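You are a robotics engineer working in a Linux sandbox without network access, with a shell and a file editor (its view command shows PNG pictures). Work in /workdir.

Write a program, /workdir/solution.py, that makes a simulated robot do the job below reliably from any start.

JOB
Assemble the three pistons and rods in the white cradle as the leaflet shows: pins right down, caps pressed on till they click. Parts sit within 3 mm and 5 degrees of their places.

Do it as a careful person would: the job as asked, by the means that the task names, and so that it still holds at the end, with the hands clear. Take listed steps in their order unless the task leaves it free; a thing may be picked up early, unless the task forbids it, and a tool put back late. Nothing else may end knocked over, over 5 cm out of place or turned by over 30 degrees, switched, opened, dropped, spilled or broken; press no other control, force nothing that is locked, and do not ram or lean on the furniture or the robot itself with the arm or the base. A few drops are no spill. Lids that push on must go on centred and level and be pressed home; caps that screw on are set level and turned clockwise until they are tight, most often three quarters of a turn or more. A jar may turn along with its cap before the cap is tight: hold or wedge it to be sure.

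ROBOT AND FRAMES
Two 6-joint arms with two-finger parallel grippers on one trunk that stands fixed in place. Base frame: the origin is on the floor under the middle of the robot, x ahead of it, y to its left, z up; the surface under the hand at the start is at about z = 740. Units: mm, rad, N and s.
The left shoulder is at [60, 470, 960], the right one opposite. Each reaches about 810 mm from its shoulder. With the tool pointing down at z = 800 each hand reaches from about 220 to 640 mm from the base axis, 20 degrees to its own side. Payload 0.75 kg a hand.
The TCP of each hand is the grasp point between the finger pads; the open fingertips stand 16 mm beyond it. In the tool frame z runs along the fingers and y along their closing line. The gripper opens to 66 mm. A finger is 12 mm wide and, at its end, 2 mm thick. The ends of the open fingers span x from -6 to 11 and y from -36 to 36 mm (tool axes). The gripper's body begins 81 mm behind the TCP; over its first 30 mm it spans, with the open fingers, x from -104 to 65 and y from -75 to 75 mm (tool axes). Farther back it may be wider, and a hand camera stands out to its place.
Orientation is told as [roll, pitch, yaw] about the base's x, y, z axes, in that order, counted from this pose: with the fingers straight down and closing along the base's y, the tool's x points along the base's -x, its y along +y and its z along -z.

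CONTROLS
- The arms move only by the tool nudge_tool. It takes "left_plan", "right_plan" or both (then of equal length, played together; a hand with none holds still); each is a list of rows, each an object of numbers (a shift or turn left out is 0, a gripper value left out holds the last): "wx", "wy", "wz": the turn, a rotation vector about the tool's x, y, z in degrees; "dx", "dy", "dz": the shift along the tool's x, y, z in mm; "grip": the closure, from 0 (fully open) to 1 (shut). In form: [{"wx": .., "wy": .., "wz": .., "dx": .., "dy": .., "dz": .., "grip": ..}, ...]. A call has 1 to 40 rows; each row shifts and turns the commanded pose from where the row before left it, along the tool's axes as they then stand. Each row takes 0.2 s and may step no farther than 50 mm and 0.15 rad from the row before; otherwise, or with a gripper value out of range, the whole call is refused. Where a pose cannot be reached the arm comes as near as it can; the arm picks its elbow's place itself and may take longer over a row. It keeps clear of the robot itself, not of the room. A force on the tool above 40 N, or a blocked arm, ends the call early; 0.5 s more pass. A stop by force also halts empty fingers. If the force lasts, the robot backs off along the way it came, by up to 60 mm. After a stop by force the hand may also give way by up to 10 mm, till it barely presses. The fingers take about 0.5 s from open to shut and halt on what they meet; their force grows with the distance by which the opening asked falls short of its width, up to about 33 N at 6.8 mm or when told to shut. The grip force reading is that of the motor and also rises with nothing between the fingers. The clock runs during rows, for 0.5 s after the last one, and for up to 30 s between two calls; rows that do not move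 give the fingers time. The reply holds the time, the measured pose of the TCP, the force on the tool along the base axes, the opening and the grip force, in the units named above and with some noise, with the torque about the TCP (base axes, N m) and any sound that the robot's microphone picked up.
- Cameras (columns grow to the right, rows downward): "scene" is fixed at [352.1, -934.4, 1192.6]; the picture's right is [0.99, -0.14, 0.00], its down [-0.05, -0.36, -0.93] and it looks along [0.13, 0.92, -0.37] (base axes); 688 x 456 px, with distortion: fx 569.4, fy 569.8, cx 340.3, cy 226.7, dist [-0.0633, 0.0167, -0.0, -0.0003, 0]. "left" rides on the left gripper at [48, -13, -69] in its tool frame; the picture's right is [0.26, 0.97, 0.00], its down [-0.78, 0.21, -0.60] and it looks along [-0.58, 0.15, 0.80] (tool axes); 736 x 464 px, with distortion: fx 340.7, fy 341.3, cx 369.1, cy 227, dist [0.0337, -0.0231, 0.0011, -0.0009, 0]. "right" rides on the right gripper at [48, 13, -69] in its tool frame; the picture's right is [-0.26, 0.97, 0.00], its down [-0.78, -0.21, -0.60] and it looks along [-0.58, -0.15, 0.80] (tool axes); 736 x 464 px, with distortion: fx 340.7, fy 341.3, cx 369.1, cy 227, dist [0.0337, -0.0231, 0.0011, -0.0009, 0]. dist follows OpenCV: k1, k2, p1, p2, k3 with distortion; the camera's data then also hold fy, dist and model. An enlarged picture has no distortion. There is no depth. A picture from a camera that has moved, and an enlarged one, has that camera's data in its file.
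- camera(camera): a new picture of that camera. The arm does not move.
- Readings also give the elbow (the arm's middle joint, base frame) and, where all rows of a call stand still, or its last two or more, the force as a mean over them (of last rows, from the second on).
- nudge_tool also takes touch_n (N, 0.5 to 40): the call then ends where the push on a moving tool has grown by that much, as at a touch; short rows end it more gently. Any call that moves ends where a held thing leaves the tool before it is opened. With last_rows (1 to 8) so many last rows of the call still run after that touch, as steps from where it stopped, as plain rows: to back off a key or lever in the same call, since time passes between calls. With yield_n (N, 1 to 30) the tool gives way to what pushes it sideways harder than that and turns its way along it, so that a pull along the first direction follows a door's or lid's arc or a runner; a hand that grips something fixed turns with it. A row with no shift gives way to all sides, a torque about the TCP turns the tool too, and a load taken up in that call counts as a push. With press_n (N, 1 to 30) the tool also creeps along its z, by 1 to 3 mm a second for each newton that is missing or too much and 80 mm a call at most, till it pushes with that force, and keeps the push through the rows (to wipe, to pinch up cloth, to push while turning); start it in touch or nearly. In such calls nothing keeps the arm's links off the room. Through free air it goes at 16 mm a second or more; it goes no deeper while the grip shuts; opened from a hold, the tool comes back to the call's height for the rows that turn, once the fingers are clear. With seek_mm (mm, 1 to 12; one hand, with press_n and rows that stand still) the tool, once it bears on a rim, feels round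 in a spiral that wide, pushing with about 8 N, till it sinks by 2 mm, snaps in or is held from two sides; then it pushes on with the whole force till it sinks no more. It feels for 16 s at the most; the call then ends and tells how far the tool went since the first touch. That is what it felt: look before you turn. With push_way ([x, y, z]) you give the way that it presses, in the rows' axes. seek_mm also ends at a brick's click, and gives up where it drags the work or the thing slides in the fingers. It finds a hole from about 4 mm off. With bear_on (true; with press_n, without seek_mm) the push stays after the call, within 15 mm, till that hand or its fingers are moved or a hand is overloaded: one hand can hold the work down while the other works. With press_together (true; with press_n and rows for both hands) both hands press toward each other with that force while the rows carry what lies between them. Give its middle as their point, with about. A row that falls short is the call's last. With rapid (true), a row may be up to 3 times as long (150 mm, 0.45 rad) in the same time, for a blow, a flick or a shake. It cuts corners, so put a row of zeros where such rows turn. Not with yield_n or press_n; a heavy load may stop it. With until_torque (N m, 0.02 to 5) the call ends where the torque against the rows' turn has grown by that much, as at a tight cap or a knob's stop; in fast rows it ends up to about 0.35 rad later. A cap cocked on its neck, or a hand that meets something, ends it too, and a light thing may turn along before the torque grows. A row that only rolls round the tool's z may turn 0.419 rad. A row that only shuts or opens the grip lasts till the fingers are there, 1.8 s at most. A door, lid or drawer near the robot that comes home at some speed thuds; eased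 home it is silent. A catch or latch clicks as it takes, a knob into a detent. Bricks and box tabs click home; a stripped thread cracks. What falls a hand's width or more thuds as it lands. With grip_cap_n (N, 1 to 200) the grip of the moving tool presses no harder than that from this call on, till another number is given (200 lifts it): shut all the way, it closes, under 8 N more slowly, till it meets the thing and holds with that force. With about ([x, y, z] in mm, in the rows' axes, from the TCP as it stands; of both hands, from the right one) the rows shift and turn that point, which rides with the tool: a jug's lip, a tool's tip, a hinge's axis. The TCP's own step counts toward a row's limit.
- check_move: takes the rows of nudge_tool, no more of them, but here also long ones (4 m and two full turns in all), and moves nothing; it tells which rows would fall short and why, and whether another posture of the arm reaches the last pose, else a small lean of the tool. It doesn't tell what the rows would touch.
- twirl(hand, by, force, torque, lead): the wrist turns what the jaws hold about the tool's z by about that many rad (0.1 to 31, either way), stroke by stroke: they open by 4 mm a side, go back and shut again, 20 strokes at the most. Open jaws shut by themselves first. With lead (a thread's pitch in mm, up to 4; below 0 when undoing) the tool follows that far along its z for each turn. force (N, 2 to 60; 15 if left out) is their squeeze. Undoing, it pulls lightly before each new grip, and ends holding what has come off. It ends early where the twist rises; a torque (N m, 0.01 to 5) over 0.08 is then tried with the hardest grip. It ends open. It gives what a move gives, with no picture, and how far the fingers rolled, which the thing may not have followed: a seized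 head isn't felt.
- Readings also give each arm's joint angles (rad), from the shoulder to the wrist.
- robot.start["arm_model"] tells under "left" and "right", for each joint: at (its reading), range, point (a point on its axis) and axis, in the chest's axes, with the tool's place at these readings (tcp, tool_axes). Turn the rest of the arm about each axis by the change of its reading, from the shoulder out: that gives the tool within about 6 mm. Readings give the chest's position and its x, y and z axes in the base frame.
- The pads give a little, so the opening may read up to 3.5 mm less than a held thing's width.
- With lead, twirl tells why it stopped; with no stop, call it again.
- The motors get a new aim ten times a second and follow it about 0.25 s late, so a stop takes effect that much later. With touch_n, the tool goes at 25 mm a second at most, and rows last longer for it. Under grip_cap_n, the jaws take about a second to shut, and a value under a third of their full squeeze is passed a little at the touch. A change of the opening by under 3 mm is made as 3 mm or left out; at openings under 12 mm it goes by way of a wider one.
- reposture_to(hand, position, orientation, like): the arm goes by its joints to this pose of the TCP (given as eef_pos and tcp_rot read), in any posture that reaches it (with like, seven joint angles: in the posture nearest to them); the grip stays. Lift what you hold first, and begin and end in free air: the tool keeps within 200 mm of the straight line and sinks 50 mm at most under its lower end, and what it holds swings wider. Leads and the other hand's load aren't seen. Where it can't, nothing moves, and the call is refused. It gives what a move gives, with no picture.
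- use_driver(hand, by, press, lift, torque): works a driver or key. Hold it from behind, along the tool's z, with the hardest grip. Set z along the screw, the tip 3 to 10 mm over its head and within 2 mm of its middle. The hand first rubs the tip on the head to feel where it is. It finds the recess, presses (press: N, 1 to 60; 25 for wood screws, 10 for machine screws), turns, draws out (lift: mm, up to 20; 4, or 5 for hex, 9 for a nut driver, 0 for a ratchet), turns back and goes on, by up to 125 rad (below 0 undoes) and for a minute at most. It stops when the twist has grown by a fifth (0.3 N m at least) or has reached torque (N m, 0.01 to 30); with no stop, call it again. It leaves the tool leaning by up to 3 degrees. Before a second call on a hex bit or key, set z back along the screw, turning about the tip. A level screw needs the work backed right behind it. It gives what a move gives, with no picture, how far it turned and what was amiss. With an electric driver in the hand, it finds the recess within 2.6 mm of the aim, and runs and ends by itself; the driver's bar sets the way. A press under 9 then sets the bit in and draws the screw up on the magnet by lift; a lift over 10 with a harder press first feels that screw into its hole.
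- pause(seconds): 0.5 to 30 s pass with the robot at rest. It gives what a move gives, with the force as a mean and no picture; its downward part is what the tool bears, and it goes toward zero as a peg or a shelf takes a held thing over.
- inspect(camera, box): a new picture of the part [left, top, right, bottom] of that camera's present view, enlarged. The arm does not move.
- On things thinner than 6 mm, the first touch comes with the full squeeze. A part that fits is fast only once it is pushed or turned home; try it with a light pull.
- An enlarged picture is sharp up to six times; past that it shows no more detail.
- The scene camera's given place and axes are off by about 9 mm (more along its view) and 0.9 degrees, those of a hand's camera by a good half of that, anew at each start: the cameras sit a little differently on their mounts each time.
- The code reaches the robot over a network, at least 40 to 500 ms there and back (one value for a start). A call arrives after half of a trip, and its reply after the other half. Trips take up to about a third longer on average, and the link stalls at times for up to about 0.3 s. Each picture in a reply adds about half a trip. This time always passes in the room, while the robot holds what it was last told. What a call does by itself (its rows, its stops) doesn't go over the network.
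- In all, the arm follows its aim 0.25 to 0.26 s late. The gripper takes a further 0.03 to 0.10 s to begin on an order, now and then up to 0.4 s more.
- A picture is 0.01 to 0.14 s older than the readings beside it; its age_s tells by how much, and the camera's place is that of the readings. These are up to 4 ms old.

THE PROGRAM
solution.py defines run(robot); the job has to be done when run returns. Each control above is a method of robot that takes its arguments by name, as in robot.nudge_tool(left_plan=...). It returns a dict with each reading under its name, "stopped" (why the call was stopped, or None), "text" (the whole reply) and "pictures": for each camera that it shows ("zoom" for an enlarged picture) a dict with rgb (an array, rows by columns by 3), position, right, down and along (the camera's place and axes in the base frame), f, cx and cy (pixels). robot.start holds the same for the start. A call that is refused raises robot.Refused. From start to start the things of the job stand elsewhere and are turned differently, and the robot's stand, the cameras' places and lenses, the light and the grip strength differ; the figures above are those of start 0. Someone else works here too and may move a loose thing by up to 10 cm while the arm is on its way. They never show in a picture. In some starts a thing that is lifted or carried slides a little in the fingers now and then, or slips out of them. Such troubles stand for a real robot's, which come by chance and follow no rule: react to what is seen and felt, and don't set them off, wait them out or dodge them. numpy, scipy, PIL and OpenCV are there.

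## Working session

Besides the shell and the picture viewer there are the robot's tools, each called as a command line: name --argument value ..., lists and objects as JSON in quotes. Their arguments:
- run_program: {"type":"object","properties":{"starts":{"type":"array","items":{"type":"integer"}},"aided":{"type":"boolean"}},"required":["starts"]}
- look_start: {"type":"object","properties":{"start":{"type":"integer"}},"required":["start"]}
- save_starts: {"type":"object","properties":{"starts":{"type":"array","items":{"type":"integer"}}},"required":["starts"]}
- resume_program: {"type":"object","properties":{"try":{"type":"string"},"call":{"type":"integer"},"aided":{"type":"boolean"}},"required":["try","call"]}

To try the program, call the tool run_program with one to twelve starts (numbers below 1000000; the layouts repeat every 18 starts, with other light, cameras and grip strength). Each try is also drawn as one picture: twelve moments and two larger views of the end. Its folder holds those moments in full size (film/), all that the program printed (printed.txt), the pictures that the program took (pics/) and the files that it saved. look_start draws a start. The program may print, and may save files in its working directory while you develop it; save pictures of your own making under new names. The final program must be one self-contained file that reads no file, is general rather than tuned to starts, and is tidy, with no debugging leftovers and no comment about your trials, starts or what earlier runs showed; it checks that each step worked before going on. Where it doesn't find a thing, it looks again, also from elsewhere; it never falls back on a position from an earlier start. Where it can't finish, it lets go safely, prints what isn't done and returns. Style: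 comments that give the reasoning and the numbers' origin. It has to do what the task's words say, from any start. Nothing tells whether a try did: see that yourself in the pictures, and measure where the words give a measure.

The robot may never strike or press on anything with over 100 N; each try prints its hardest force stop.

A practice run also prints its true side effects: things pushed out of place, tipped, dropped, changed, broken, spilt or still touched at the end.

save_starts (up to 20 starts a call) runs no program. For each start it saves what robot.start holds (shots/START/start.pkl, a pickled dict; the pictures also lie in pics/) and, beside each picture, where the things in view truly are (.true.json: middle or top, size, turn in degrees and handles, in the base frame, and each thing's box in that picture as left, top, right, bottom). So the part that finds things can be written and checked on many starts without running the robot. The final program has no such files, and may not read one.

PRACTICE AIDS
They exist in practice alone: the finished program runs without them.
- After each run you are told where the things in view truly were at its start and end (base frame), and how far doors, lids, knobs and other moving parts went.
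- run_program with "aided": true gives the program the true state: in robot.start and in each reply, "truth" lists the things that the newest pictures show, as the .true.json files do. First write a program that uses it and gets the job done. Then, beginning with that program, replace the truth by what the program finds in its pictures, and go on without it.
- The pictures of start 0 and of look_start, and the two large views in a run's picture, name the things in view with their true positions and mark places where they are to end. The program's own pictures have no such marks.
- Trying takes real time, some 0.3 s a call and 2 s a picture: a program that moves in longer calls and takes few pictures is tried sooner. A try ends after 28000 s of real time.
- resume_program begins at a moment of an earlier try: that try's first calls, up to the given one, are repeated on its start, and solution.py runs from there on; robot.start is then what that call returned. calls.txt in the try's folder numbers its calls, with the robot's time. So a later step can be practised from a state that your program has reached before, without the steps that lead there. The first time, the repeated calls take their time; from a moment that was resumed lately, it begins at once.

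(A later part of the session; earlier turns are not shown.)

```bash
cd /workdir && wc -l sol/*.py dev.py exp.py && cat dev.py exp.py mk.sh lg.sh
```

```text
   149 sol/a_geometry.py
   125 sol/b_shapes.py
    97 sol/c_models.py
   250 sol/d_vision.py
   264 sol/e_arm.py
   230 sol/f_cell.py
    85 sol/g_kinds.py
   247 sol/h_eyes.py
   181 sol/i_hands.py
   356 sol/j_job.py
    67 dev.py
    11 exp.py
  2062 total


# ---- development only
import pickle, time, traceback, os
np.set_printoptions(precision=2, suppress=True, linewidth=190)
DEG = spread(1, 180 / np.pi)
NCALL = [0]
_call = Cell.call
def call(self, control, **a):
    r = _call(self, control, **a); NCALL[0] += 1
    known = ('t:', 'left_', 'right_', 'chest', 'stops so far', 'left joints', 'right joints')
    if control != 'inspect':
        extra = [l for l in r['text'].split('\n') if l and not l.startswith(known)]
        if extra: log('TEXT', extra)
    return r
Cell.call = call
def overlay(fit, gamma=0.8):
    ims = {}
    for (shot, view, body, o), (J, r, w) in zip(fit.outlines, fit.last):
        im = ims.setdefault(id(view), np.ascontiguousarray((255 * np.clip(view.rgb / 255, 0, 1) ** gamma).astype(np.uint8)[..., ::-1]))
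        uv = view.project(apply(inv(shot.pose) @ body.pose, o.points))
        for u, ok in zip(uv, (w > 0.15) & (np.abs(r) < 1.5)): cv2.circle(im, tuple((u * 16).astype(int).tolist()), 16, (255, 0, 0) if ok else (0, 0, 255), -1, cv2.LINE_AA, 4)
    return list(ims.values())
def save_fit(fit, tag):
    for i, im in enumerate(overlay(fit)): cv2.imwrite(f'o{NCALL[0]:04d}_{tag}_{i}.jpg', im, [cv2.IMWRITE_JPEG_QUALITY, 85])
def report(cell, sights):
    print('cradle', cell.cradle.pose[:3, 3], np.degrees(heading(cell.cradle.pose)).round(2))
    for arm in cell.arms:
        E = np.array([gap(cell.cradle.pose @ s[2] @ inv(arm.mount), forward(arm.side, s[1] + arm.offset)) * DEG for s in sights if s[0] is arm])
        print(arm.name, len(E), 'off', (arm.offset * 1000).round(), 'mount', arm.mount[:3, 3], 'rms', np.sqrt((E ** 2).mean(0)), 'sag', (arm.sag * 1000).round())
def pack(shot):
    return dict(pose=shot.pose.copy(), views=[dict(rgb=v.rgb.astype(np.uint8), f=v.f, cx=v.centre[0], cy=v.centre[1]) for v in shot.views], mount=inv(shot.fingers[1]), opening=2 * shot.fingers[0].boxes[0, 0, 1])
LOG = None; LOOKS = {}; TROUBLES = []
def log(*a):
    global LOG
    LOG = LOG or open('log.txt', 'w'); print(f'[{NCALL[0]}]', *a, file=LOG, flush=True)
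def pp(T):
    return '%s %s' % (T[:3, 3].round(1), np.degrees(Rotation.from_matrix(T[:3, :3]).as_euler('xyz')).round(1))
def NOTE(what, *a):
    if what == 'recognise':
        fit, part, place, merit = a
        log('rec', part.kind.name, place.round(), 'askew %d share %.2f shown %d merit %.2f' % (part.askew, fit.share[part], fit.shown[part], merit), pp(part.pose))
        if merit > 0.4: save_fit(fit, 'rec_%s_%02d' % (part.kind.name, merit * 100))
    elif what == 'look':
        fit, before = a
        for b in fit.share:
            log('look', getattr(getattr(b, 'kind', None), 'name', 'cradle'), 'share %.2f shown %d' % (fit.share[b], fit.shown[b]), pp(b.pose), 'moved', gap(before[b], b.pose) * DEG if b in before else '', 'sd', np.sqrt(np.diag(fit.doubt[b])) * DEG if b in fit.doubt else '')
        LOOKS[NCALL[0]] = LOOKS.get(NCALL[0], -1) + 1; save_fit(fit, 'look' + 'abcdefghijklmnopqrstuvwxyz'[LOOKS[NCALL[0]]] * (LOOKS[NCALL[0]] > 0))
        if min(fit.share.values()) < 0.62 and not LOOKS[NCALL[0]]: pickle.dump(dict(shots=[pack(s) for s in {id(o[0]): o[0] for o in fit.outlines}.values()], bodies=[(getattr(getattr(b, 'kind', None), 'name', 'cradle'), before.get(b), b.pose) for b in fit.share]), open(f'look{NCALL[0]:04d}.pkl', 'wb'))
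    else:
        log(what, *a)
        if what == 'TROUBLE': TROUBLES.append('%d %s' % (NCALL[0], str(a[0])[:60]))
def checkpoint(cell, tag):
    S = dict(n=NCALL[0], cradle=cell.cradle.pose, racks=[(r.model is PIN_RACK, r.pose) for r in cell.racks], parts=[(KINDS.index(p.kind), p.pose, p.lane) for p in cell.parts],
             arms=[dict({k: getattr(a, k) for k in ('mount', 'offset', 'way', 'sag', 'friction', 'aim', 'hold')}, load=cell.parts.index(a.load) if a.load else None, lens={k: (v if k != 'rgb' else np.zeros(v.shape, np.uint8)) for k, v in a.lens.items()}) for a in cell.arms])
    pickle.dump(S, open(f'ck_{NCALL[0]:04d}_{tag}.pkl', 'wb')); log('checkpoint', tag)
def restore(cls, robot, f):
    S = pickle.load(open(f, 'rb')); cell = cls.__new__(cls); NCALL[0] = S['n']
    cell.robot, cell.reading, cell.heard, cell.cradle = robot, robot.start, '', None
    cell.place_cradle(S['cradle']); cell.racks = [Body(PIN_RACK if k else PISTON_RACK, T) for k, T in S['racks']]; cell.parts = []; cell.arms = []
    for k, T, lane in S['parts']:
        cell.parts.append(Part(KINDS[k], T)); cell.parts[-1].lane = lane; cell.parts[-1].clicked = lane is not None; cell.parts[-1].place = inv(cell.cradle.pose) @ T
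    for name, d in zip(SIDE, S['arms']):
        a = Arm.__new__(Arm); a.__dict__.update(d); a.cell, a.name, a.side, a.hands, a.ahead = cell, name, SIDE[name], {}, np.zeros(3)
        a.load = None if d['load'] is None else cell.parts[d['load']]; cell.arms.append(a)
    return cell
def desc(G): return 'x%3.0f z%3.0f lean%3.0f roll%3.0f' % (*apply(G, TIP)[::2], np.degrees(np.arctan2(G[0, 2], -G[2, 2])), np.degrees(np.arcsin(G[2, 1]))) + ' spun' * int(G[1, 1] < 0)
RESUME=None
def run(robot):
    t0=time.time(); job=restore(Job,robot,RESUME) if RESUME else Job(robot)
    try:
        job.rest() if RESUME else job.assemble()
        print('DONE')
    except Trouble as t: print('FAILED',t)
    except Exception: print(traceback.format_exc()[-700:])
    job.free_hands()
    for arm in job.arms: job.park(arm)
    print(NCALL,round(time.time()-t0),round(time.process_time()),TROUBLES)
#!/bin/bash
# mk.sh [extra files]: builds solution.py
cd /workdir; cat sol/[a-y]_*.py "$@" > solution.py; python3 -c "import solution"
#!/bin/bash
# lg.sh RUN FROM TO [pattern to leave out]
awk -v a=$2 -v b=$3 '{n=substr($1,2)+0; if(n>=a&&n<=b) print}' /workdir/runs/$1/log.txt | grep -v "${4:- rec \|look cradle\|checkp}" | sed 's/ sd .*//; s/  */ /g' | cut -c1-${W:-170}
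```

```bash
cd /workdir && cat sol/j_job.py sol/i_hands.py
```

```text
# ------------------------------------------------------------------------------------------------ the job

EYE = np.array([SPAN, 0, 0])


class Job(Hands):
    def member(self, kind, lane):
        return next(p for p in self.parts if p.kind is kind and p.lane == lane)

    def home(self, kind, lane):
        """Where a part is to end. Each goes by the one before it, since these have some play in the cradle."""
        T = self.lane(lane) @ kind.home
        if kind is CAPS:
            rod = inv(T) @ self.member(RODS, lane).pose
            return T @ pose(rz(heading(rod)), (*rod[:2, 3], 0))
        if kind is not PISTONS:
            bore = apply(inv(T) @ self.member(PISTONS, lane).pose, (BORE, 0, 0))
            T = T @ shift(*(bore - EYE * (kind is RODS))[:2])
        return T

    def error(self, part, lane):
        """The twist from a part's home to where it is; for a rod, that of its eye."""
        point = shift(*EYE * (part.kind is RODS))
        home = self.home(part.kind, lane) @ point
        return min((gap(home, part.pose @ turn @ point) for turn in part.kind.turns), key=lambda x: np.linalg.norm(x[3:]))

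    def sits(self, part, lane):
        """Well within what the job allows; a rod's eye also has to be within what the pin's chamfer takes up."""
        x = self.error(part, lane) * spread(1, (1, 1, part.kind is not PINS))
        NOTE('sits', part.kind.name, lane, x * DEG)
        return (np.linalg.norm(x[:2]) < (1.9 if part.kind is RODS else 2.5) and abs(x[2]) < 2 and np.linalg.norm(x[3:]) < 0.06
                and not part.unsure and (part.clicked or part.kind is not CAPS))

    def engaged(self, part, lane):
        """Whether a part is so far in the one before it that it can't be lifted off, or has no need to be."""
        x = self.error(part, lane)
        lo, hi = {PISTONS: ((-30, -6, 1), (6, 6, 16)), RODS: ((-45, -14, -5), (15, 14, 8)),
                  PINS: ((-4, -4, -5), (4, 4, 34)), CAPS: ((-19, -12, -5), (5, 12, 14))}[part.kind]
        return ((x[:3] > lo) & (x[:3] < hi)).all() and np.linalg.norm(x[3:] * (1, 0.6, 1)) < 0.25

    # -------------------------------------------------------------------------------------------- pistons

    def seat_piston(self, arm, lane):
        """The piston has 1.5 mm of room between the lane's end and the stop, so it goes down along the stop."""
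        piston = arm.load
        at = shift(z=-12) @ self.bring(arm, lambda: shift(z=12) @ self.home(PISTONS, lane), 22)()
        against, centre = at @ shift(0.4), apply(arm.hold, PISTONS.centre)
        # 12.5 mm over the seat the skirt is still above the lane, and the crown is already before the stop.
        arm.descend(shift(z=12.5) @ against @ inv(arm.hold), centre)
        NOTE('over', gap(at, piston.pose) * DEG)
        # At the middle seat the shoulder may come to its limit; the piston then slides down the rest by itself.
        height = next((z for z in range(-1, 12) if arm.ease(shift(z=z) @ against @ inv(arm.hold)) > 0.2), 12)
        arm.creep(shift(z=height) @ against @ inv(arm.hold), centre, 1.2, 8.0)
        NOTE('down', height, gap(at, piston.pose) * DEG)
        self.let_go(arm)
        self.look_piston(arm, piston, lane)

    def push_piston(self, piston, lane):
        """Mends a piston whose skirt has stayed on the lane, or in the air. A level push would tip it on to its crown,
        so the fingers' ends bear aslant on the pocket's lower edge."""
        def edge():
            return apply(piston.pose, (0, 0, -9.55))

        arm, R = self.pointer(piston, edge(), apply(self.lane(lane), (3, 0, LANE + 6)), 0)
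        self.travel(arm, stand_off(pose(R, edge() - R @ TIP)))
        if not self.look(arm, piston, spread(2, 0.04), 3.0):
            return self.lose(piston)
        arm.open_to(0)
        arm.descend(pose(R, edge() - R @ TIP), within=1.2, give=4.0)
        end = apply(self.lane(lane), (2, 0, LANE + 5))
        arm.creep(shift(z=end[2] - apply(arm.tool, TIP)[2]) @ arm.tool, within=1.2, give=4.0)
        arm.creep(pose(R, end - R @ TIP), within=1.2, give=(10, 12, 4))
        arm.glide(stand_off(shift(-8) @ arm.tool), 15)
        arm.open_to(66)
        self.look_piston(arm, piston, lane)

    def look_piston(self, arm, piston, lane):
        held, piston.pose = piston.pose, self.home(PISTONS, lane)
        perched = [piston.pose @ shift(32, 0, up - FLAT) @ pose(ry(tilt)) @ shift(-33, 0, FLAT)
                   for tilt in (0, 0.15, 0.3) for up in (2, 9)]
        if not self.look(arm, piston, spread(2, 0.05), 3.0, guesses=[held, *perched]):
            self.lose(piston)

    def pointer(self, part, first, last, opening):
        """The arm and the tool's axes for taking the corner of the fingers from one place to another, as nearly in
        line with the lanes as the arm reaches with ease."""
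        best, bodies = (-np.inf, None, None), self.things(but=part)
        for arm, turn, tilt in itertools.product(self.arms, np.arange(0, 0.8, 0.1), np.arange(0.5, 0.95, 0.05)):
            R = lean(heading(self.cradle.pose) - turn * arm.side, tilt)
            A, B = (pose(R, place - R @ CORNER) for place in (first, last))
            ease, skin = min(arm.ease(A), arm.ease(B), 0.7), arm.hand(opening)[1].skin
            marks = ease - 0.5 * turn - 0.3 * abs(tilt - 0.8) + first[1] * arm.side / 2000
            if ease > 0.22 and marks > best[0] and self.clearance(B, skin[skin[:, 2] < -20], bodies) > 4:
                best = marks, arm, R
        if best[1] is None:
            raise Trouble("no hand can push there")
        NOTE('pointer', best[0], best[1].name, pp(pose(best[2] @ DOWN)))
        return best[1:]

    # -------------------------------------------------------------------------------------------- rods and caps

    def skimming(self, arm, at):
        """The tool pose that holds the load at a pose on a lane, barely clear of it."""
        return shift(z=0.4) @ min(at @ arm.load.kind.turns, key=lambda T: distance(T, arm.load.pose)) @ inv(arm.hold)

    def slide(self, arm, at, point=(0, 0, 0), within=0.8):
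        """Slides the load along its lane, whose lips leave 1.2 mm on either side; over a rod's length that is 11 mrad."""
        arm.creep(self.skimming(arm, at), apply(arm.hold, point), within, (12, 12, 4), 0.007)

    def look_flat(self, arm, part, beside):
        """Measures a rod or cap that has been left on a lane. A low view tells little of how far along it is."""
        held, T = part.pose, inv(self.cradle.pose) @ part.pose
        part.pose = self.cradle.pose @ pose(rz(heading(T)) @ FLIP[int(T[2, 2] < 0)], (*T[:2, 3], LANE + HALF))
        if arm.slant(part.pose) > 0.8:
            self.face(arm, part.middle, 0, 0.1, 190)
        if not self.look(arm, part, lying(part.pose, 1.5, 0.25, 0.003, 0.02), 2.5, [beside], [held]):
            self.lose(part)

    def lay_rod(self, arm, lane):
        """42 mm back, the eye is 8 mm clear of the piston's skirt."""
        self.lower(arm, self.bring(arm, lambda: self.lane(lane) @ RODS.home @ shift(-42), 22)(), 0)
        self.slide_rod(arm, lane)

    def slide_rod(self, arm, lane):
        """It never goes back: the shoulder's play would then lift the eye. 1 mm past its place the eye meets the crown."""
        rod, piston = arm.load, self.member(PISTONS, lane)
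        if self.error(rod, lane)[0] < -14:
            self.slide(arm, self.home(RODS, lane) @ shift(-11), EYE, 1.5)
        self.check_hold(arm, beside=[piston])
        NOTE('rod0', self.error(rod, lane) * DEG)
        self.slide(arm, self.home(RODS, lane) @ shift(0.2), EYE)
        NOTE('rod', self.error(rod, lane) * DEG)
        self.let_go(arm)
        self.look_flat(arm, rod, piston)

    def lay_cap(self, arm, lane):
        """Slides the cap most of the way on the studs, which it meets 22 mm from its place."""
        cap, rod = arm.load, self.member(RODS, lane)
        self.lower(arm, self.bring(arm, lambda: self.lane(lane) @ CAPS.home @ shift(-40), 22)(), 0)
        self.slide(arm, self.home(CAPS, lane) @ shift(-31), within=1.5)
        self.check_hold(arm, beside=[rod])
        self.heard = ""
        self.slide(arm, self.home(CAPS, lane) @ shift(-6), within=1.2)
        NOTE('cap', self.error(cap, lane) * DEG)
        self.let_go(arm)
        self.look_flat(arm, cap, rod)

    def press_cap(self, cap, lane):
        """Pushes on the cap's round back with the fingers' ends, 20 mm apart so that they can't slip off sideways.

        The push goes through rod, pin and piston into the cradle's stop, and a little down, which keeps the rod
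        between the lips. The arm whose shoulder is nearer to the lane's line has the shorter lever for it.
        """
        def clicked():
            cap.clicked |= "snap" in self.heard or "click" in self.heard
            return cap.clicked

        def behind(x):
            home = self.home(CAPS, lane)
            R = lean(heading(home), 0.8)
            return pose(R, apply(home, (x - 21.2, 0, 1.5)) - R @ CORNER)

        rod = self.member(RODS, lane)
        arm = min(self.arms, key=lambda a: abs(apply(inv(self.lane(lane)), shoulder(a.side))[1]))
        self.travel(arm, stand_off(behind(-10)))
        if not self.look(arm, cap, ASKEW if cap.askew else lying(cap.pose, 1.5, 0.25, 0.01, 0.02), 3.0, [rod]):
            return self.lose(cap)
        arm.open_to(20)
        arm.descend(behind(self.error(cap, lane)[0] - 5), CORNER, 1.5)
        arm.creep(behind(0), CORNER, 1.5, (8, 12, 3), 0.015)
        with contextlib.suppress(Trouble):      # where the robot ends the push by itself, the cap may still be home
            arm.press(unit(self.home(CAPS, lane)[:3, 0] - (0, 0, 0.15)), CORNER, 36, clicked)
        arm.glide(stand_off(shift(-5) @ arm.tool), 15)
        arm.open_to(66)
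        if clicked():
            cap.pose = self.home(CAPS, lane)
        self.look_flat(arm, cap, rod)

    # -------------------------------------------------------------------------------------------- pins

    def insert_pin(self, arm, lane):
        """The fingers lead the pin through the piston's wall and into the rod's eye; it slides down the rest."""
        pin, piston = arm.load, self.member(PISTONS, lane)
        site = self.bring(arm, lambda: shift(z=18) @ self.home(PINS, lane), 40, [piston])
        foot = np.array([0, 0, -19 * np.sign(site()[2, 2])])

        def left(depth=0):
            return apply(piston.pose, (BORE, 0, FLAT - depth)) - apply(arm.tool @ arm.hold, foot)

        for _ in range(4):
            arm.descend(shift(*arm.axes @ (-4.5, 0, 25)) @ site() @ inv(arm.hold), apply(arm.hold, foot), 1.5)
            self.check_hold(arm, beside=[piston])
            NOTE('pin', left() @ arm.axes, pp(pin.pose))
            arm.creep(shift(*left() + arm.axes @ (-3, 0, 1.5)) @ arm.tool, apply(arm.hold, foot), 1.0)
            if self.feel_in(arm, left):
                arm.creep(shift(*left(21)) @ arm.tool, apply(arm.hold, foot), 1.5, 9.0)
                NOTE('pin', left() @ arm.axes, pp(pin.pose))
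                if left()[2] > 5:
                    self.let_go(arm)
                    return self.look_pin(arm, pin, lane)
            arm.glide(shift(z=20) @ arm.tool)
            self.check_hold(arm, 3.0, [piston])
        raise Trouble("the pin did not go into its hole")

    def feel_in(self, arm, left):
        """Sets the pin's foot down short of the hole and slides it outward, bearing lightly, till it sinks.

        Its chamfer takes up 1.5 mm, which is no more than the arm strays in two steps; sliding, it can't pass the hole.
        """
        free = arm.ahead[2]
        for _ in range(12):
            out, side, up = left() @ arm.axes
            if up > 3 or out < -2.5:
                break
            bearing = arm.ahead[2] < free - 4
            step = np.array([0.8 * (out > 0.5 or bearing), 0.7 * side * (abs(side) > 1.1), -2.0 * (not bearing)])
            arm.step(step)
            NOTE('  feel', step, left() @ arm.axes, arm.ahead, (arm.aim - arm.read_joints()) * 1000)
        return left()[2] > 3

    def look_pin(self, arm, pin, lane):
        """Sees how far a pin stands out, by where on the hole's axis its black bore shows: from 35 degrees aside or
        more, that is a disc at least e times darker than the rim, and nothing else there comes near a fifth of that."""
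        piston = self.member(PISTONS, lane)
        for turn in (None, 0, 0.5):
            pin.pose = shift(z=27) @ self.home(PINS, lane)      # the hand keeps clear of the most that it may stand out
            if turn is not None:
                self.face(arm, apply(piston.pose, (BORE, 0, FLAT)), turn, 0.6, 180)
            pin.pose = self.home(PINS, lane)
            if arm.slant(pin.pose @ shift(z=19)) > 0.7 and self.look(arm, piston, lying(piston.pose, 0.8, 0.3, 0.005, 0.008), 2.5):
                top = self.home(PINS, lane) @ shift(z=19)
                shot = arm.shoot((apply(top, (0, 0, 12)), 80))
                places = [top @ shift(*play, z) for z in np.arange(-3, 32, 0.5) for play in [(0, 0), *arc(0.5, n=6)]]
                contrasts = [np.percentile(shot.tone(T, 5) - shot.tone(T, 3), 20) for T in places]
                NOTE('bore', max(contrasts), gap(top, places[np.argmax(contrasts)])[:3])
                if max(contrasts) > 0.45:
                    pin.pose, pin.askew = places[np.argmax(contrasts)] @ shift(z=-19), False
                    return
        self.lose(pin)

    def press_pin(self, pin, lane):
        """Pushes a pin that has stuck down with a corner of the shut fingers. If it then still stands on the rod's
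        eye, 27 mm out, the rod is shifted under it."""
        top, corner = pin.middle + (0, 0, 19), np.array([7.5, 0, 15.6])
        depth = top[2] - self.home(PINS, lane)[2, 3] - 19
        pin.presses += 1
        if depth > 20 and pin.presses % 2 == 0:
            self.advance(self.member(RODS, lane), lane)
            return self.look_pin(self.nearer(top), pin, lane)
        ways = [(arm, pose(R, top - R @ corner)) for arm in self.arms
                for R in (lean(arm.bearing(top), tilt) for tilt in np.arange(0.3, 1.1, 0.05))]
        arm, goal = max(ways, key=lambda w: min(w[0].ease(shift(z=-depth) @ w[1]), 0.35) - 0.1 * w[1][2, 2])
        self.travel(arm, shift(z=30) @ goal)
        arm.open_to(0)
        arm.descend(shift(z=1) @ goal, corner, 1.5)
        arm.creep(shift(z=-depth) @ goal, corner, 1.5, 6.0)
        arm.press(np.array([0, 0, -1.0]), corner, 28, lambda: apply(arm.tool, corner)[2] < top[2] - depth + 0.5)
        arm.glide(stand_off(arm.tool))
        arm.open_to(50)
        self.look_pin(arm, pin, lane)

    # -------------------------------------------------------------------------------------------- all together

    def goals(self, kind, lane):
        """Poses in which the fingers may leave a part in its lane, and what speaks against each."""
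        home = self.home(kind, lane)
        if kind is PISTONS:
            return ([(shift(z=drop) @ home, drop / 40) for drop in (0, 4, 8)]
                    + [(home @ shift(-short, 0, LANE + FLAT - AXIS), 0.1 + short / 150) for short in (12, 20, 28)])
        return [(shift(z=18 * (kind is PINS)) @ home, 0)]

    def advance(self, part, lane):
        """One step that brings a part nearer to its place."""
        kind, goals, engaged = part.kind, self.goals(part.kind, lane), self.engaged(part, lane) and not part.unsure
        if engaged and kind is not RODS:
            return {PISTONS: self.push_piston, PINS: self.press_pin, CAPS: self.press_cap}[kind](part, lane)
        if part.unsure:     # to where one of its holes looks up
            goals = [(T @ pose(R), 0) for T in self.stops(part) for R in FLIP]
        worth, arm, grasp, goal = self.plan(part, goals, [] if engaged else self.stops(part))
        if worth < 0.06 and not engaged:
            worth, arm, grasp, goal = self.plan(part, goals, self.stops(part) + self.stops(part, True))
        if worth <= 0:
            self.lose(part)     # it may lie otherwise than it seemed to
            raise Trouble(f"no hand can take the {kind.name} where it lies")
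        NOTE('plan', kind.name, lane, round(worth, 2), arm.name, desc(grasp[0]), pp(inv(self.cradle.pose) @ goal))
        if engaged:
            self.grip(arm, part, grasp)
            return self.slide_rod(arm, lane)
        self.take(arm, part, grasp)
        if any(goal is T for T, _ in goals) and np.linalg.norm((goal - self.home(kind, lane))[:2, 3]) < 8:
            {PISTONS: self.seat_piston, RODS: self.lay_rod, PINS: self.insert_pin, CAPS: self.lay_cap}[kind](arm, lane)
        else:
            self.set_down(arm, goal)

    def check(self, part):
        """Looks again at a part that was seen to sit; if it no longer does, it counts as loose."""
        lane, arm = part.lane, self.nearer(part.middle)
        self.face(arm, part.middle, 0, 0.2, 190)
        if part.kind in (RODS, CAPS):
            self.look_flat(arm, part, self.member(PISTONS if part.kind is RODS else RODS, lane))
        else:
            (self.look_pin if part.kind is PINS else self.look_piston)(arm, part, lane)
        if not self.sits(part, lane):
            part.lane = None

    def to_do(self):
        """In the leaflet's order. The middle piston goes first, as it needs most room for the hand; after that the
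        middle lane comes last, as its near end is where parts change hands."""
        return [(kind, lane) for kind in KINDS for lane in ((0, 1, -1) if kind is PISTONS else (1, -1, 0))
                if not any(p.kind is kind and p.lane == lane for p in self.parts)]

    def work(self):
        """One step of the job."""
        self.free_hands()
        if self.missing():
            self.comb(self.cradle.middle)
        if self.missing():
            raise Trouble(f"a {self.missing()[0].name} is not to be found")
        falls, self.falls = self.falls, []
        for lane in (-1, 0, 1):
            # Only the last part in a lane can be knocked out of its place, and a pin not even then.
            last = max((p for p in self.parts if p.lane == lane), key=lambda p: KINDS.index(p.kind), default=None)
            if last and last.kind in (PISTONS, RODS) and any(last.distance((*place[:2], last.middle[2])) < 45 for place in falls):
                self.check(last)
        kind, lane = self.to_do()[0]
        home = apply(self.home(kind, lane), kind.model.middle)
        # A part that has been brought to the lane or to the middle of the table comes before all that lie to the sides.
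        part = min((p for p in self.parts if p.kind is kind and p.lane is None),
                   key=lambda p: min(np.linalg.norm((p.middle - (home[0], 0.4 * home[1], 0)) * (0.3, 1, 0)),
                                     3 * np.linalg.norm(p.middle - home) - 100))
        if part.unsure and abs(part.pose[2, 2]) > 0.4:
            self.find_clip(part)
        if self.sits(part, lane):
            part.lane, part.place = lane, inv(self.cradle.pose) @ part.pose
            checkpoint(self, f'{kind.name}{lane}')
        elif part in self.parts:
            self.advance(part, lane)

    def assemble(self):
        """A part takes two to four steps where all goes well, and a piston that has fallen over up to eight more."""
        self.calibrate()
        self.survey()
        checkpoint(self, 'survey')
        self.rest()

    def rest(self):
        steps = collections.Counter()
        while self.to_do():
            steps[self.to_do()[0]] += 1
            if max(steps.values()) > 20:
                raise Trouble("the same part has been tried too often")
            try:
                self.work()
            except Trouble as trouble:
                NOTE('TROUBLE', trouble)

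# ------------------------------------------------------------------------------------------------ taking and putting down

def span(width):
    """The opening with which the fingers come and go."""
    return min(66.0, width + 20)


def stand_off(T):
    """Back from a grasp to where the part shows clear of the fingers, and these pass over it."""
    return shift(z=max(0, 38 + 60 * T[2, 2])) @ T @ shift(z=-60)


class Hands(Eyes):
    """Chooses grasps and moves parts about. A part often needs both arms, as neither reaches the whole table."""

    def lane(self, lane):
        return self.cradle.pose @ shift(y=lane * PITCH)

    def marks(self, arm, part, at, grasps):
        """From 0 to 1, for each like-looking turn of a part at a pose and for each grasp.

        They are 0 below 0.2 rad to spare at the joints, there or just above, and nearly full from 0.45 rad and with
        4 mm of room round the hand. A pose in which the hand has missed the part counts for less, so that the next
        try has another view and grip.
        """
        holds, widths, _ = (np.array(column) for column in zip(*grasps))
        tools = (at @ part.kind.turns[:, None] @ holds).reshape(-1, 4, 4)
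        ease = np.minimum(arm.ease(tools), arm.ease(shift(z=35) @ tools) + 0.05) * (tools[:, 2, 2] < -0.2)
        marks = (ease > 0.2) * (0.92 * np.minimum(ease / 0.45, 1) + 0.1 * np.minimum(ease, 0.8))
        for T in part.missed:
            marks *= 1 - 0.3 * (np.linalg.norm((tools - T)[:, :3] * (100, 100, 100, 0.5), axis=(1, 2)) < 40)
        # Where a part seems to lie below the table, the arm's reckoning is off by that much, and so is the table.
        tools = shift(z=max(0, TABLE - apply(at, part.model.skin)[:, 2].min())) @ tools
        for width in set(widths):
            skin, those = arm.hand(span(width))[1].skin, (marks > 0) & (np.resize(widths, len(marks)) == width)
            if those.any():
                room = np.minimum(self.clearance(tools[those], skin, self.things(but=part), 4),
                                  self.clearance(tools[those], skin[skin[:, 2] < -110] - (0, 0, 60), [TRUNK], 4))
                marks[those] *= np.maximum(room, 0) / 4
        return marks.reshape(-1, len(grasps))

    def best_turn(self, arm, part, at, G, width):
        """Marks for one grasp on a part at a pose, and the like-looking pose that gets them."""
        marks = self.marks(arm, part, at, [(G, width, 0)])
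        return marks.max(), at @ part.kind.turns[marks.argmax()]

    def stops(self, part, all_ways=False):
        """Free places within reach of both arms: the near end of the middle lane, and the table before the cradle.

        To turn a part over, it may be set down in all ways, in the middle of the table or nearer to where it is.
        """
        def free(T):
            return self.clearance(shift(z=15) @ T, part.model.skin, [b for b in self.parts if b is not part]) > 14

        rest, radius = part.kind.rests[0], part.model.radius
        lane = self.cradle.pose @ shift(-158 + part.model.middle[0] - part.model.skin[:, 0].min(), 0, LANE)
        sites = [self.cradle.pose @ shift(x - radius, y) for x in (-190, -250) for y in (0, 70, -70, 200, -200)]
        sites = [T for T in sites if free(T @ rest)]
        if not all_ways:
            return [T @ rest for T in [lane] * int(free(lane @ rest)) + sites][:2]
        sites = sites[:1] + sorted(sites[1:], key=lambda T: abs(T[1, 3] - 250 * np.sign(part.middle[1])))[:1]
        return [T @ pose(rz(a)) @ rest for T in sites for rest in part.kind.rests for a in np.arange(8) * np.pi / 4]

    def plan(self, part, goals, stops):
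        """The first leg of the best way to one of some goals (pose, cost), as (worth, arm, grasp, pose to bring it to).

        A way's worth is the product of its grasps' marks at both their ends; each stop on it costs a third.
        """
        grasps = part.kind.grasps
        poses = [T for T, _ in goals] + [T for T in stops if distance(T, part.pose) > 15]
        marks = np.array([[self.marks(arm, part, T, grasps).max(0) for arm in self.arms] for T in [part.pose, *poses]])
        here, there = marks[0], marks[1:]
        legs = there * [1 - cost for _, _, cost in grasps]
        worth = np.array([1.0 - cost for _, cost in goals] + [0] * (len(poses) - len(goals)))
        for _ in range(4):
            holding = (legs * worth[:, None, None]).max(0)
            worth[len(goals):] = (there * holding).max((1, 2))[len(goals):] * 2 / 3
        ways = here * legs * worth[:, None, None]
        n, a, g = np.unravel_index(ways.argmax(), ways.shape)
        return ways.max(), self.arms[a], grasps[g], poses[n]

    def grip(self, arm, part, grasp):
        """Looks at a part from close by and grips it."""
        G, width, _ = grasp
        part.pose = self.best_turn(arm, part, part.pose, G, width)[1]
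        self.travel(arm, stand_off(part.pose @ G))
        if not self.look(arm, part, ASKEW if part.askew else lying(part.pose, 5, 3, 0.015, 0.06), 6.0):
            part.missed.append(part.pose @ G)
            self.lose(part)
            raise Trouble(f"the {part.kind.name} is not where it was")
        part.pose = min(part.pose @ part.kind.turns, key=lambda T: distance(stand_off(T @ G), arm.tool))
        if self.best_turn(arm, part, part.pose, G, width)[0] <= 0:
            raise Trouble(f"the {part.kind.name} needs another grasp")
        part.missed.append(part.pose @ G)
        if abs(arm.opening - span(width)) > 3:
            arm.open_to(span(width))
        left = arm.descend(part.pose @ G, within=1.0)
        NOTE('at grasp', left, gap(part.pose @ G, arm.tool) * DEG)
        if np.linalg.norm(left) > 5:
            raise Trouble(f"the fingers did not get round the {part.kind.name}")
        arm.open_to(0)
        NOTE('shut', arm.opening, gap(part.pose @ G, arm.tool) * DEG)
        # The pads give by up to 3.5 mm.
        if not width - 4.5 < arm.opening < width + 2.5:
            arm.open_to(span(width))
            raise Trouble(f"the fingers did not close on the {part.kind.name} as they should")
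        part.missed.pop()
        # The fingers centre the part along their closing line; in the other ways it stays where it lay.
        arm.load, arm.hold = part, shift(*gap(arm.tool, part.pose @ G)[:3] * (1, 0, 1)) @ inv(G)

    def take(self, arm, part, grasp):
        """Grips a part, lifts it and sees how it sits in the fingers."""
        self.grip(arm, part, grasp)
        arm.glide(shift(z=35) @ arm.tool, 8)
        self.check_hold(arm, 3.0)

    def check_hold(self, arm, reach=2.0, beside=()):
        """Measures the part in the fingers, where it may have slid, along with the cradle and parts beside it."""
        part = arm.load
        if not self.look(arm, part, spread(reach, 0.03 * reach), reach, beside):
            raise Trouble(f"the {part.kind.name} has slid in the fingers")
        NOTE('hold', pp(inv(arm.hold)))

    def bring(self, arm, site, above, beside=()):
        """Carries the load to a height above a site, and looks. A site is a function that gives a pose, as a look
        may mend what it rests on. Gives such a function again, for the like-looking pose that suits the hand."""
        marks, at = self.best_turn(arm, arm.load, site(), inv(arm.hold), arm.opening)
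        if marks <= 0:
            raise Trouble(f"the {arm.load.kind.name} sits too badly in the fingers")
        turn = inv(site()) @ at
        self.travel(arm, shift(z=above) @ site() @ turn @ inv(arm.hold))
        self.check_hold(arm, beside=beside)
        return lambda: site() @ turn

    def lower(self, arm, at, sink=0.7):
        """Lowers the load on to what will bear it; gives how far it stays above its pose."""
        centre = arm.load.kind.centre
        arm.descend(shift(z=-sink) @ at @ inv(arm.hold), apply(arm.hold, centre), 1.0, 5.0)
        NOTE('lowered', gap(at, arm.load.pose) * DEG)
        return (apply(arm.load.pose, centre) - apply(at, centre))[2]

    def let_go(self, arm):
        """Opens the fingers without a push on them, and backs off."""
        arm.relax()
        arm.load.askew, arm.load = False, None
        arm.open_to(span(arm.opening))
        arm.glide(stand_off(arm.tool), 15)

    def set_down(self, arm, at):
        part = arm.load
        at = self.bring(arm, lambda: at, 25)()
        self.lower(arm, at)
        self.let_go(arm)
        part.pose = at
        if not self.look(arm, part, lying(at, 3, 1, 0.03, 0.05)):
            self.lose(part)

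    def free_hands(self):
        """After trouble: empties the hands, and finds what has fallen from them."""
        for arm in self.arms:
            part = arm.load
            if part and arm.opening < 5:
                arm.load = None
                arm.glide(shift(z=30) @ arm.tool)
                arm.open_to(66)
                self.lose(part)
            elif part:
                # Only what has something right under it may be let go where it is.
                if self.clearance(part.pose, part.model.skin, self.things(but=part)) > 2:
                    for all_ways in (False, True):
                        marks, at = max((self.best_turn(arm, part, T, inv(arm.hold), arm.opening)
                                         for T in self.stops(part, all_ways)), key=lambda b: b[0])
                        if marks > 0:
                            break
                    self.travel(arm, shift(z=30) @ at @ inv(arm.hold))
                    self.lower(arm, at)
                self.let_go(arm)
                if not self.look(arm, part, ASKEW):
                    self.lose(part)
```

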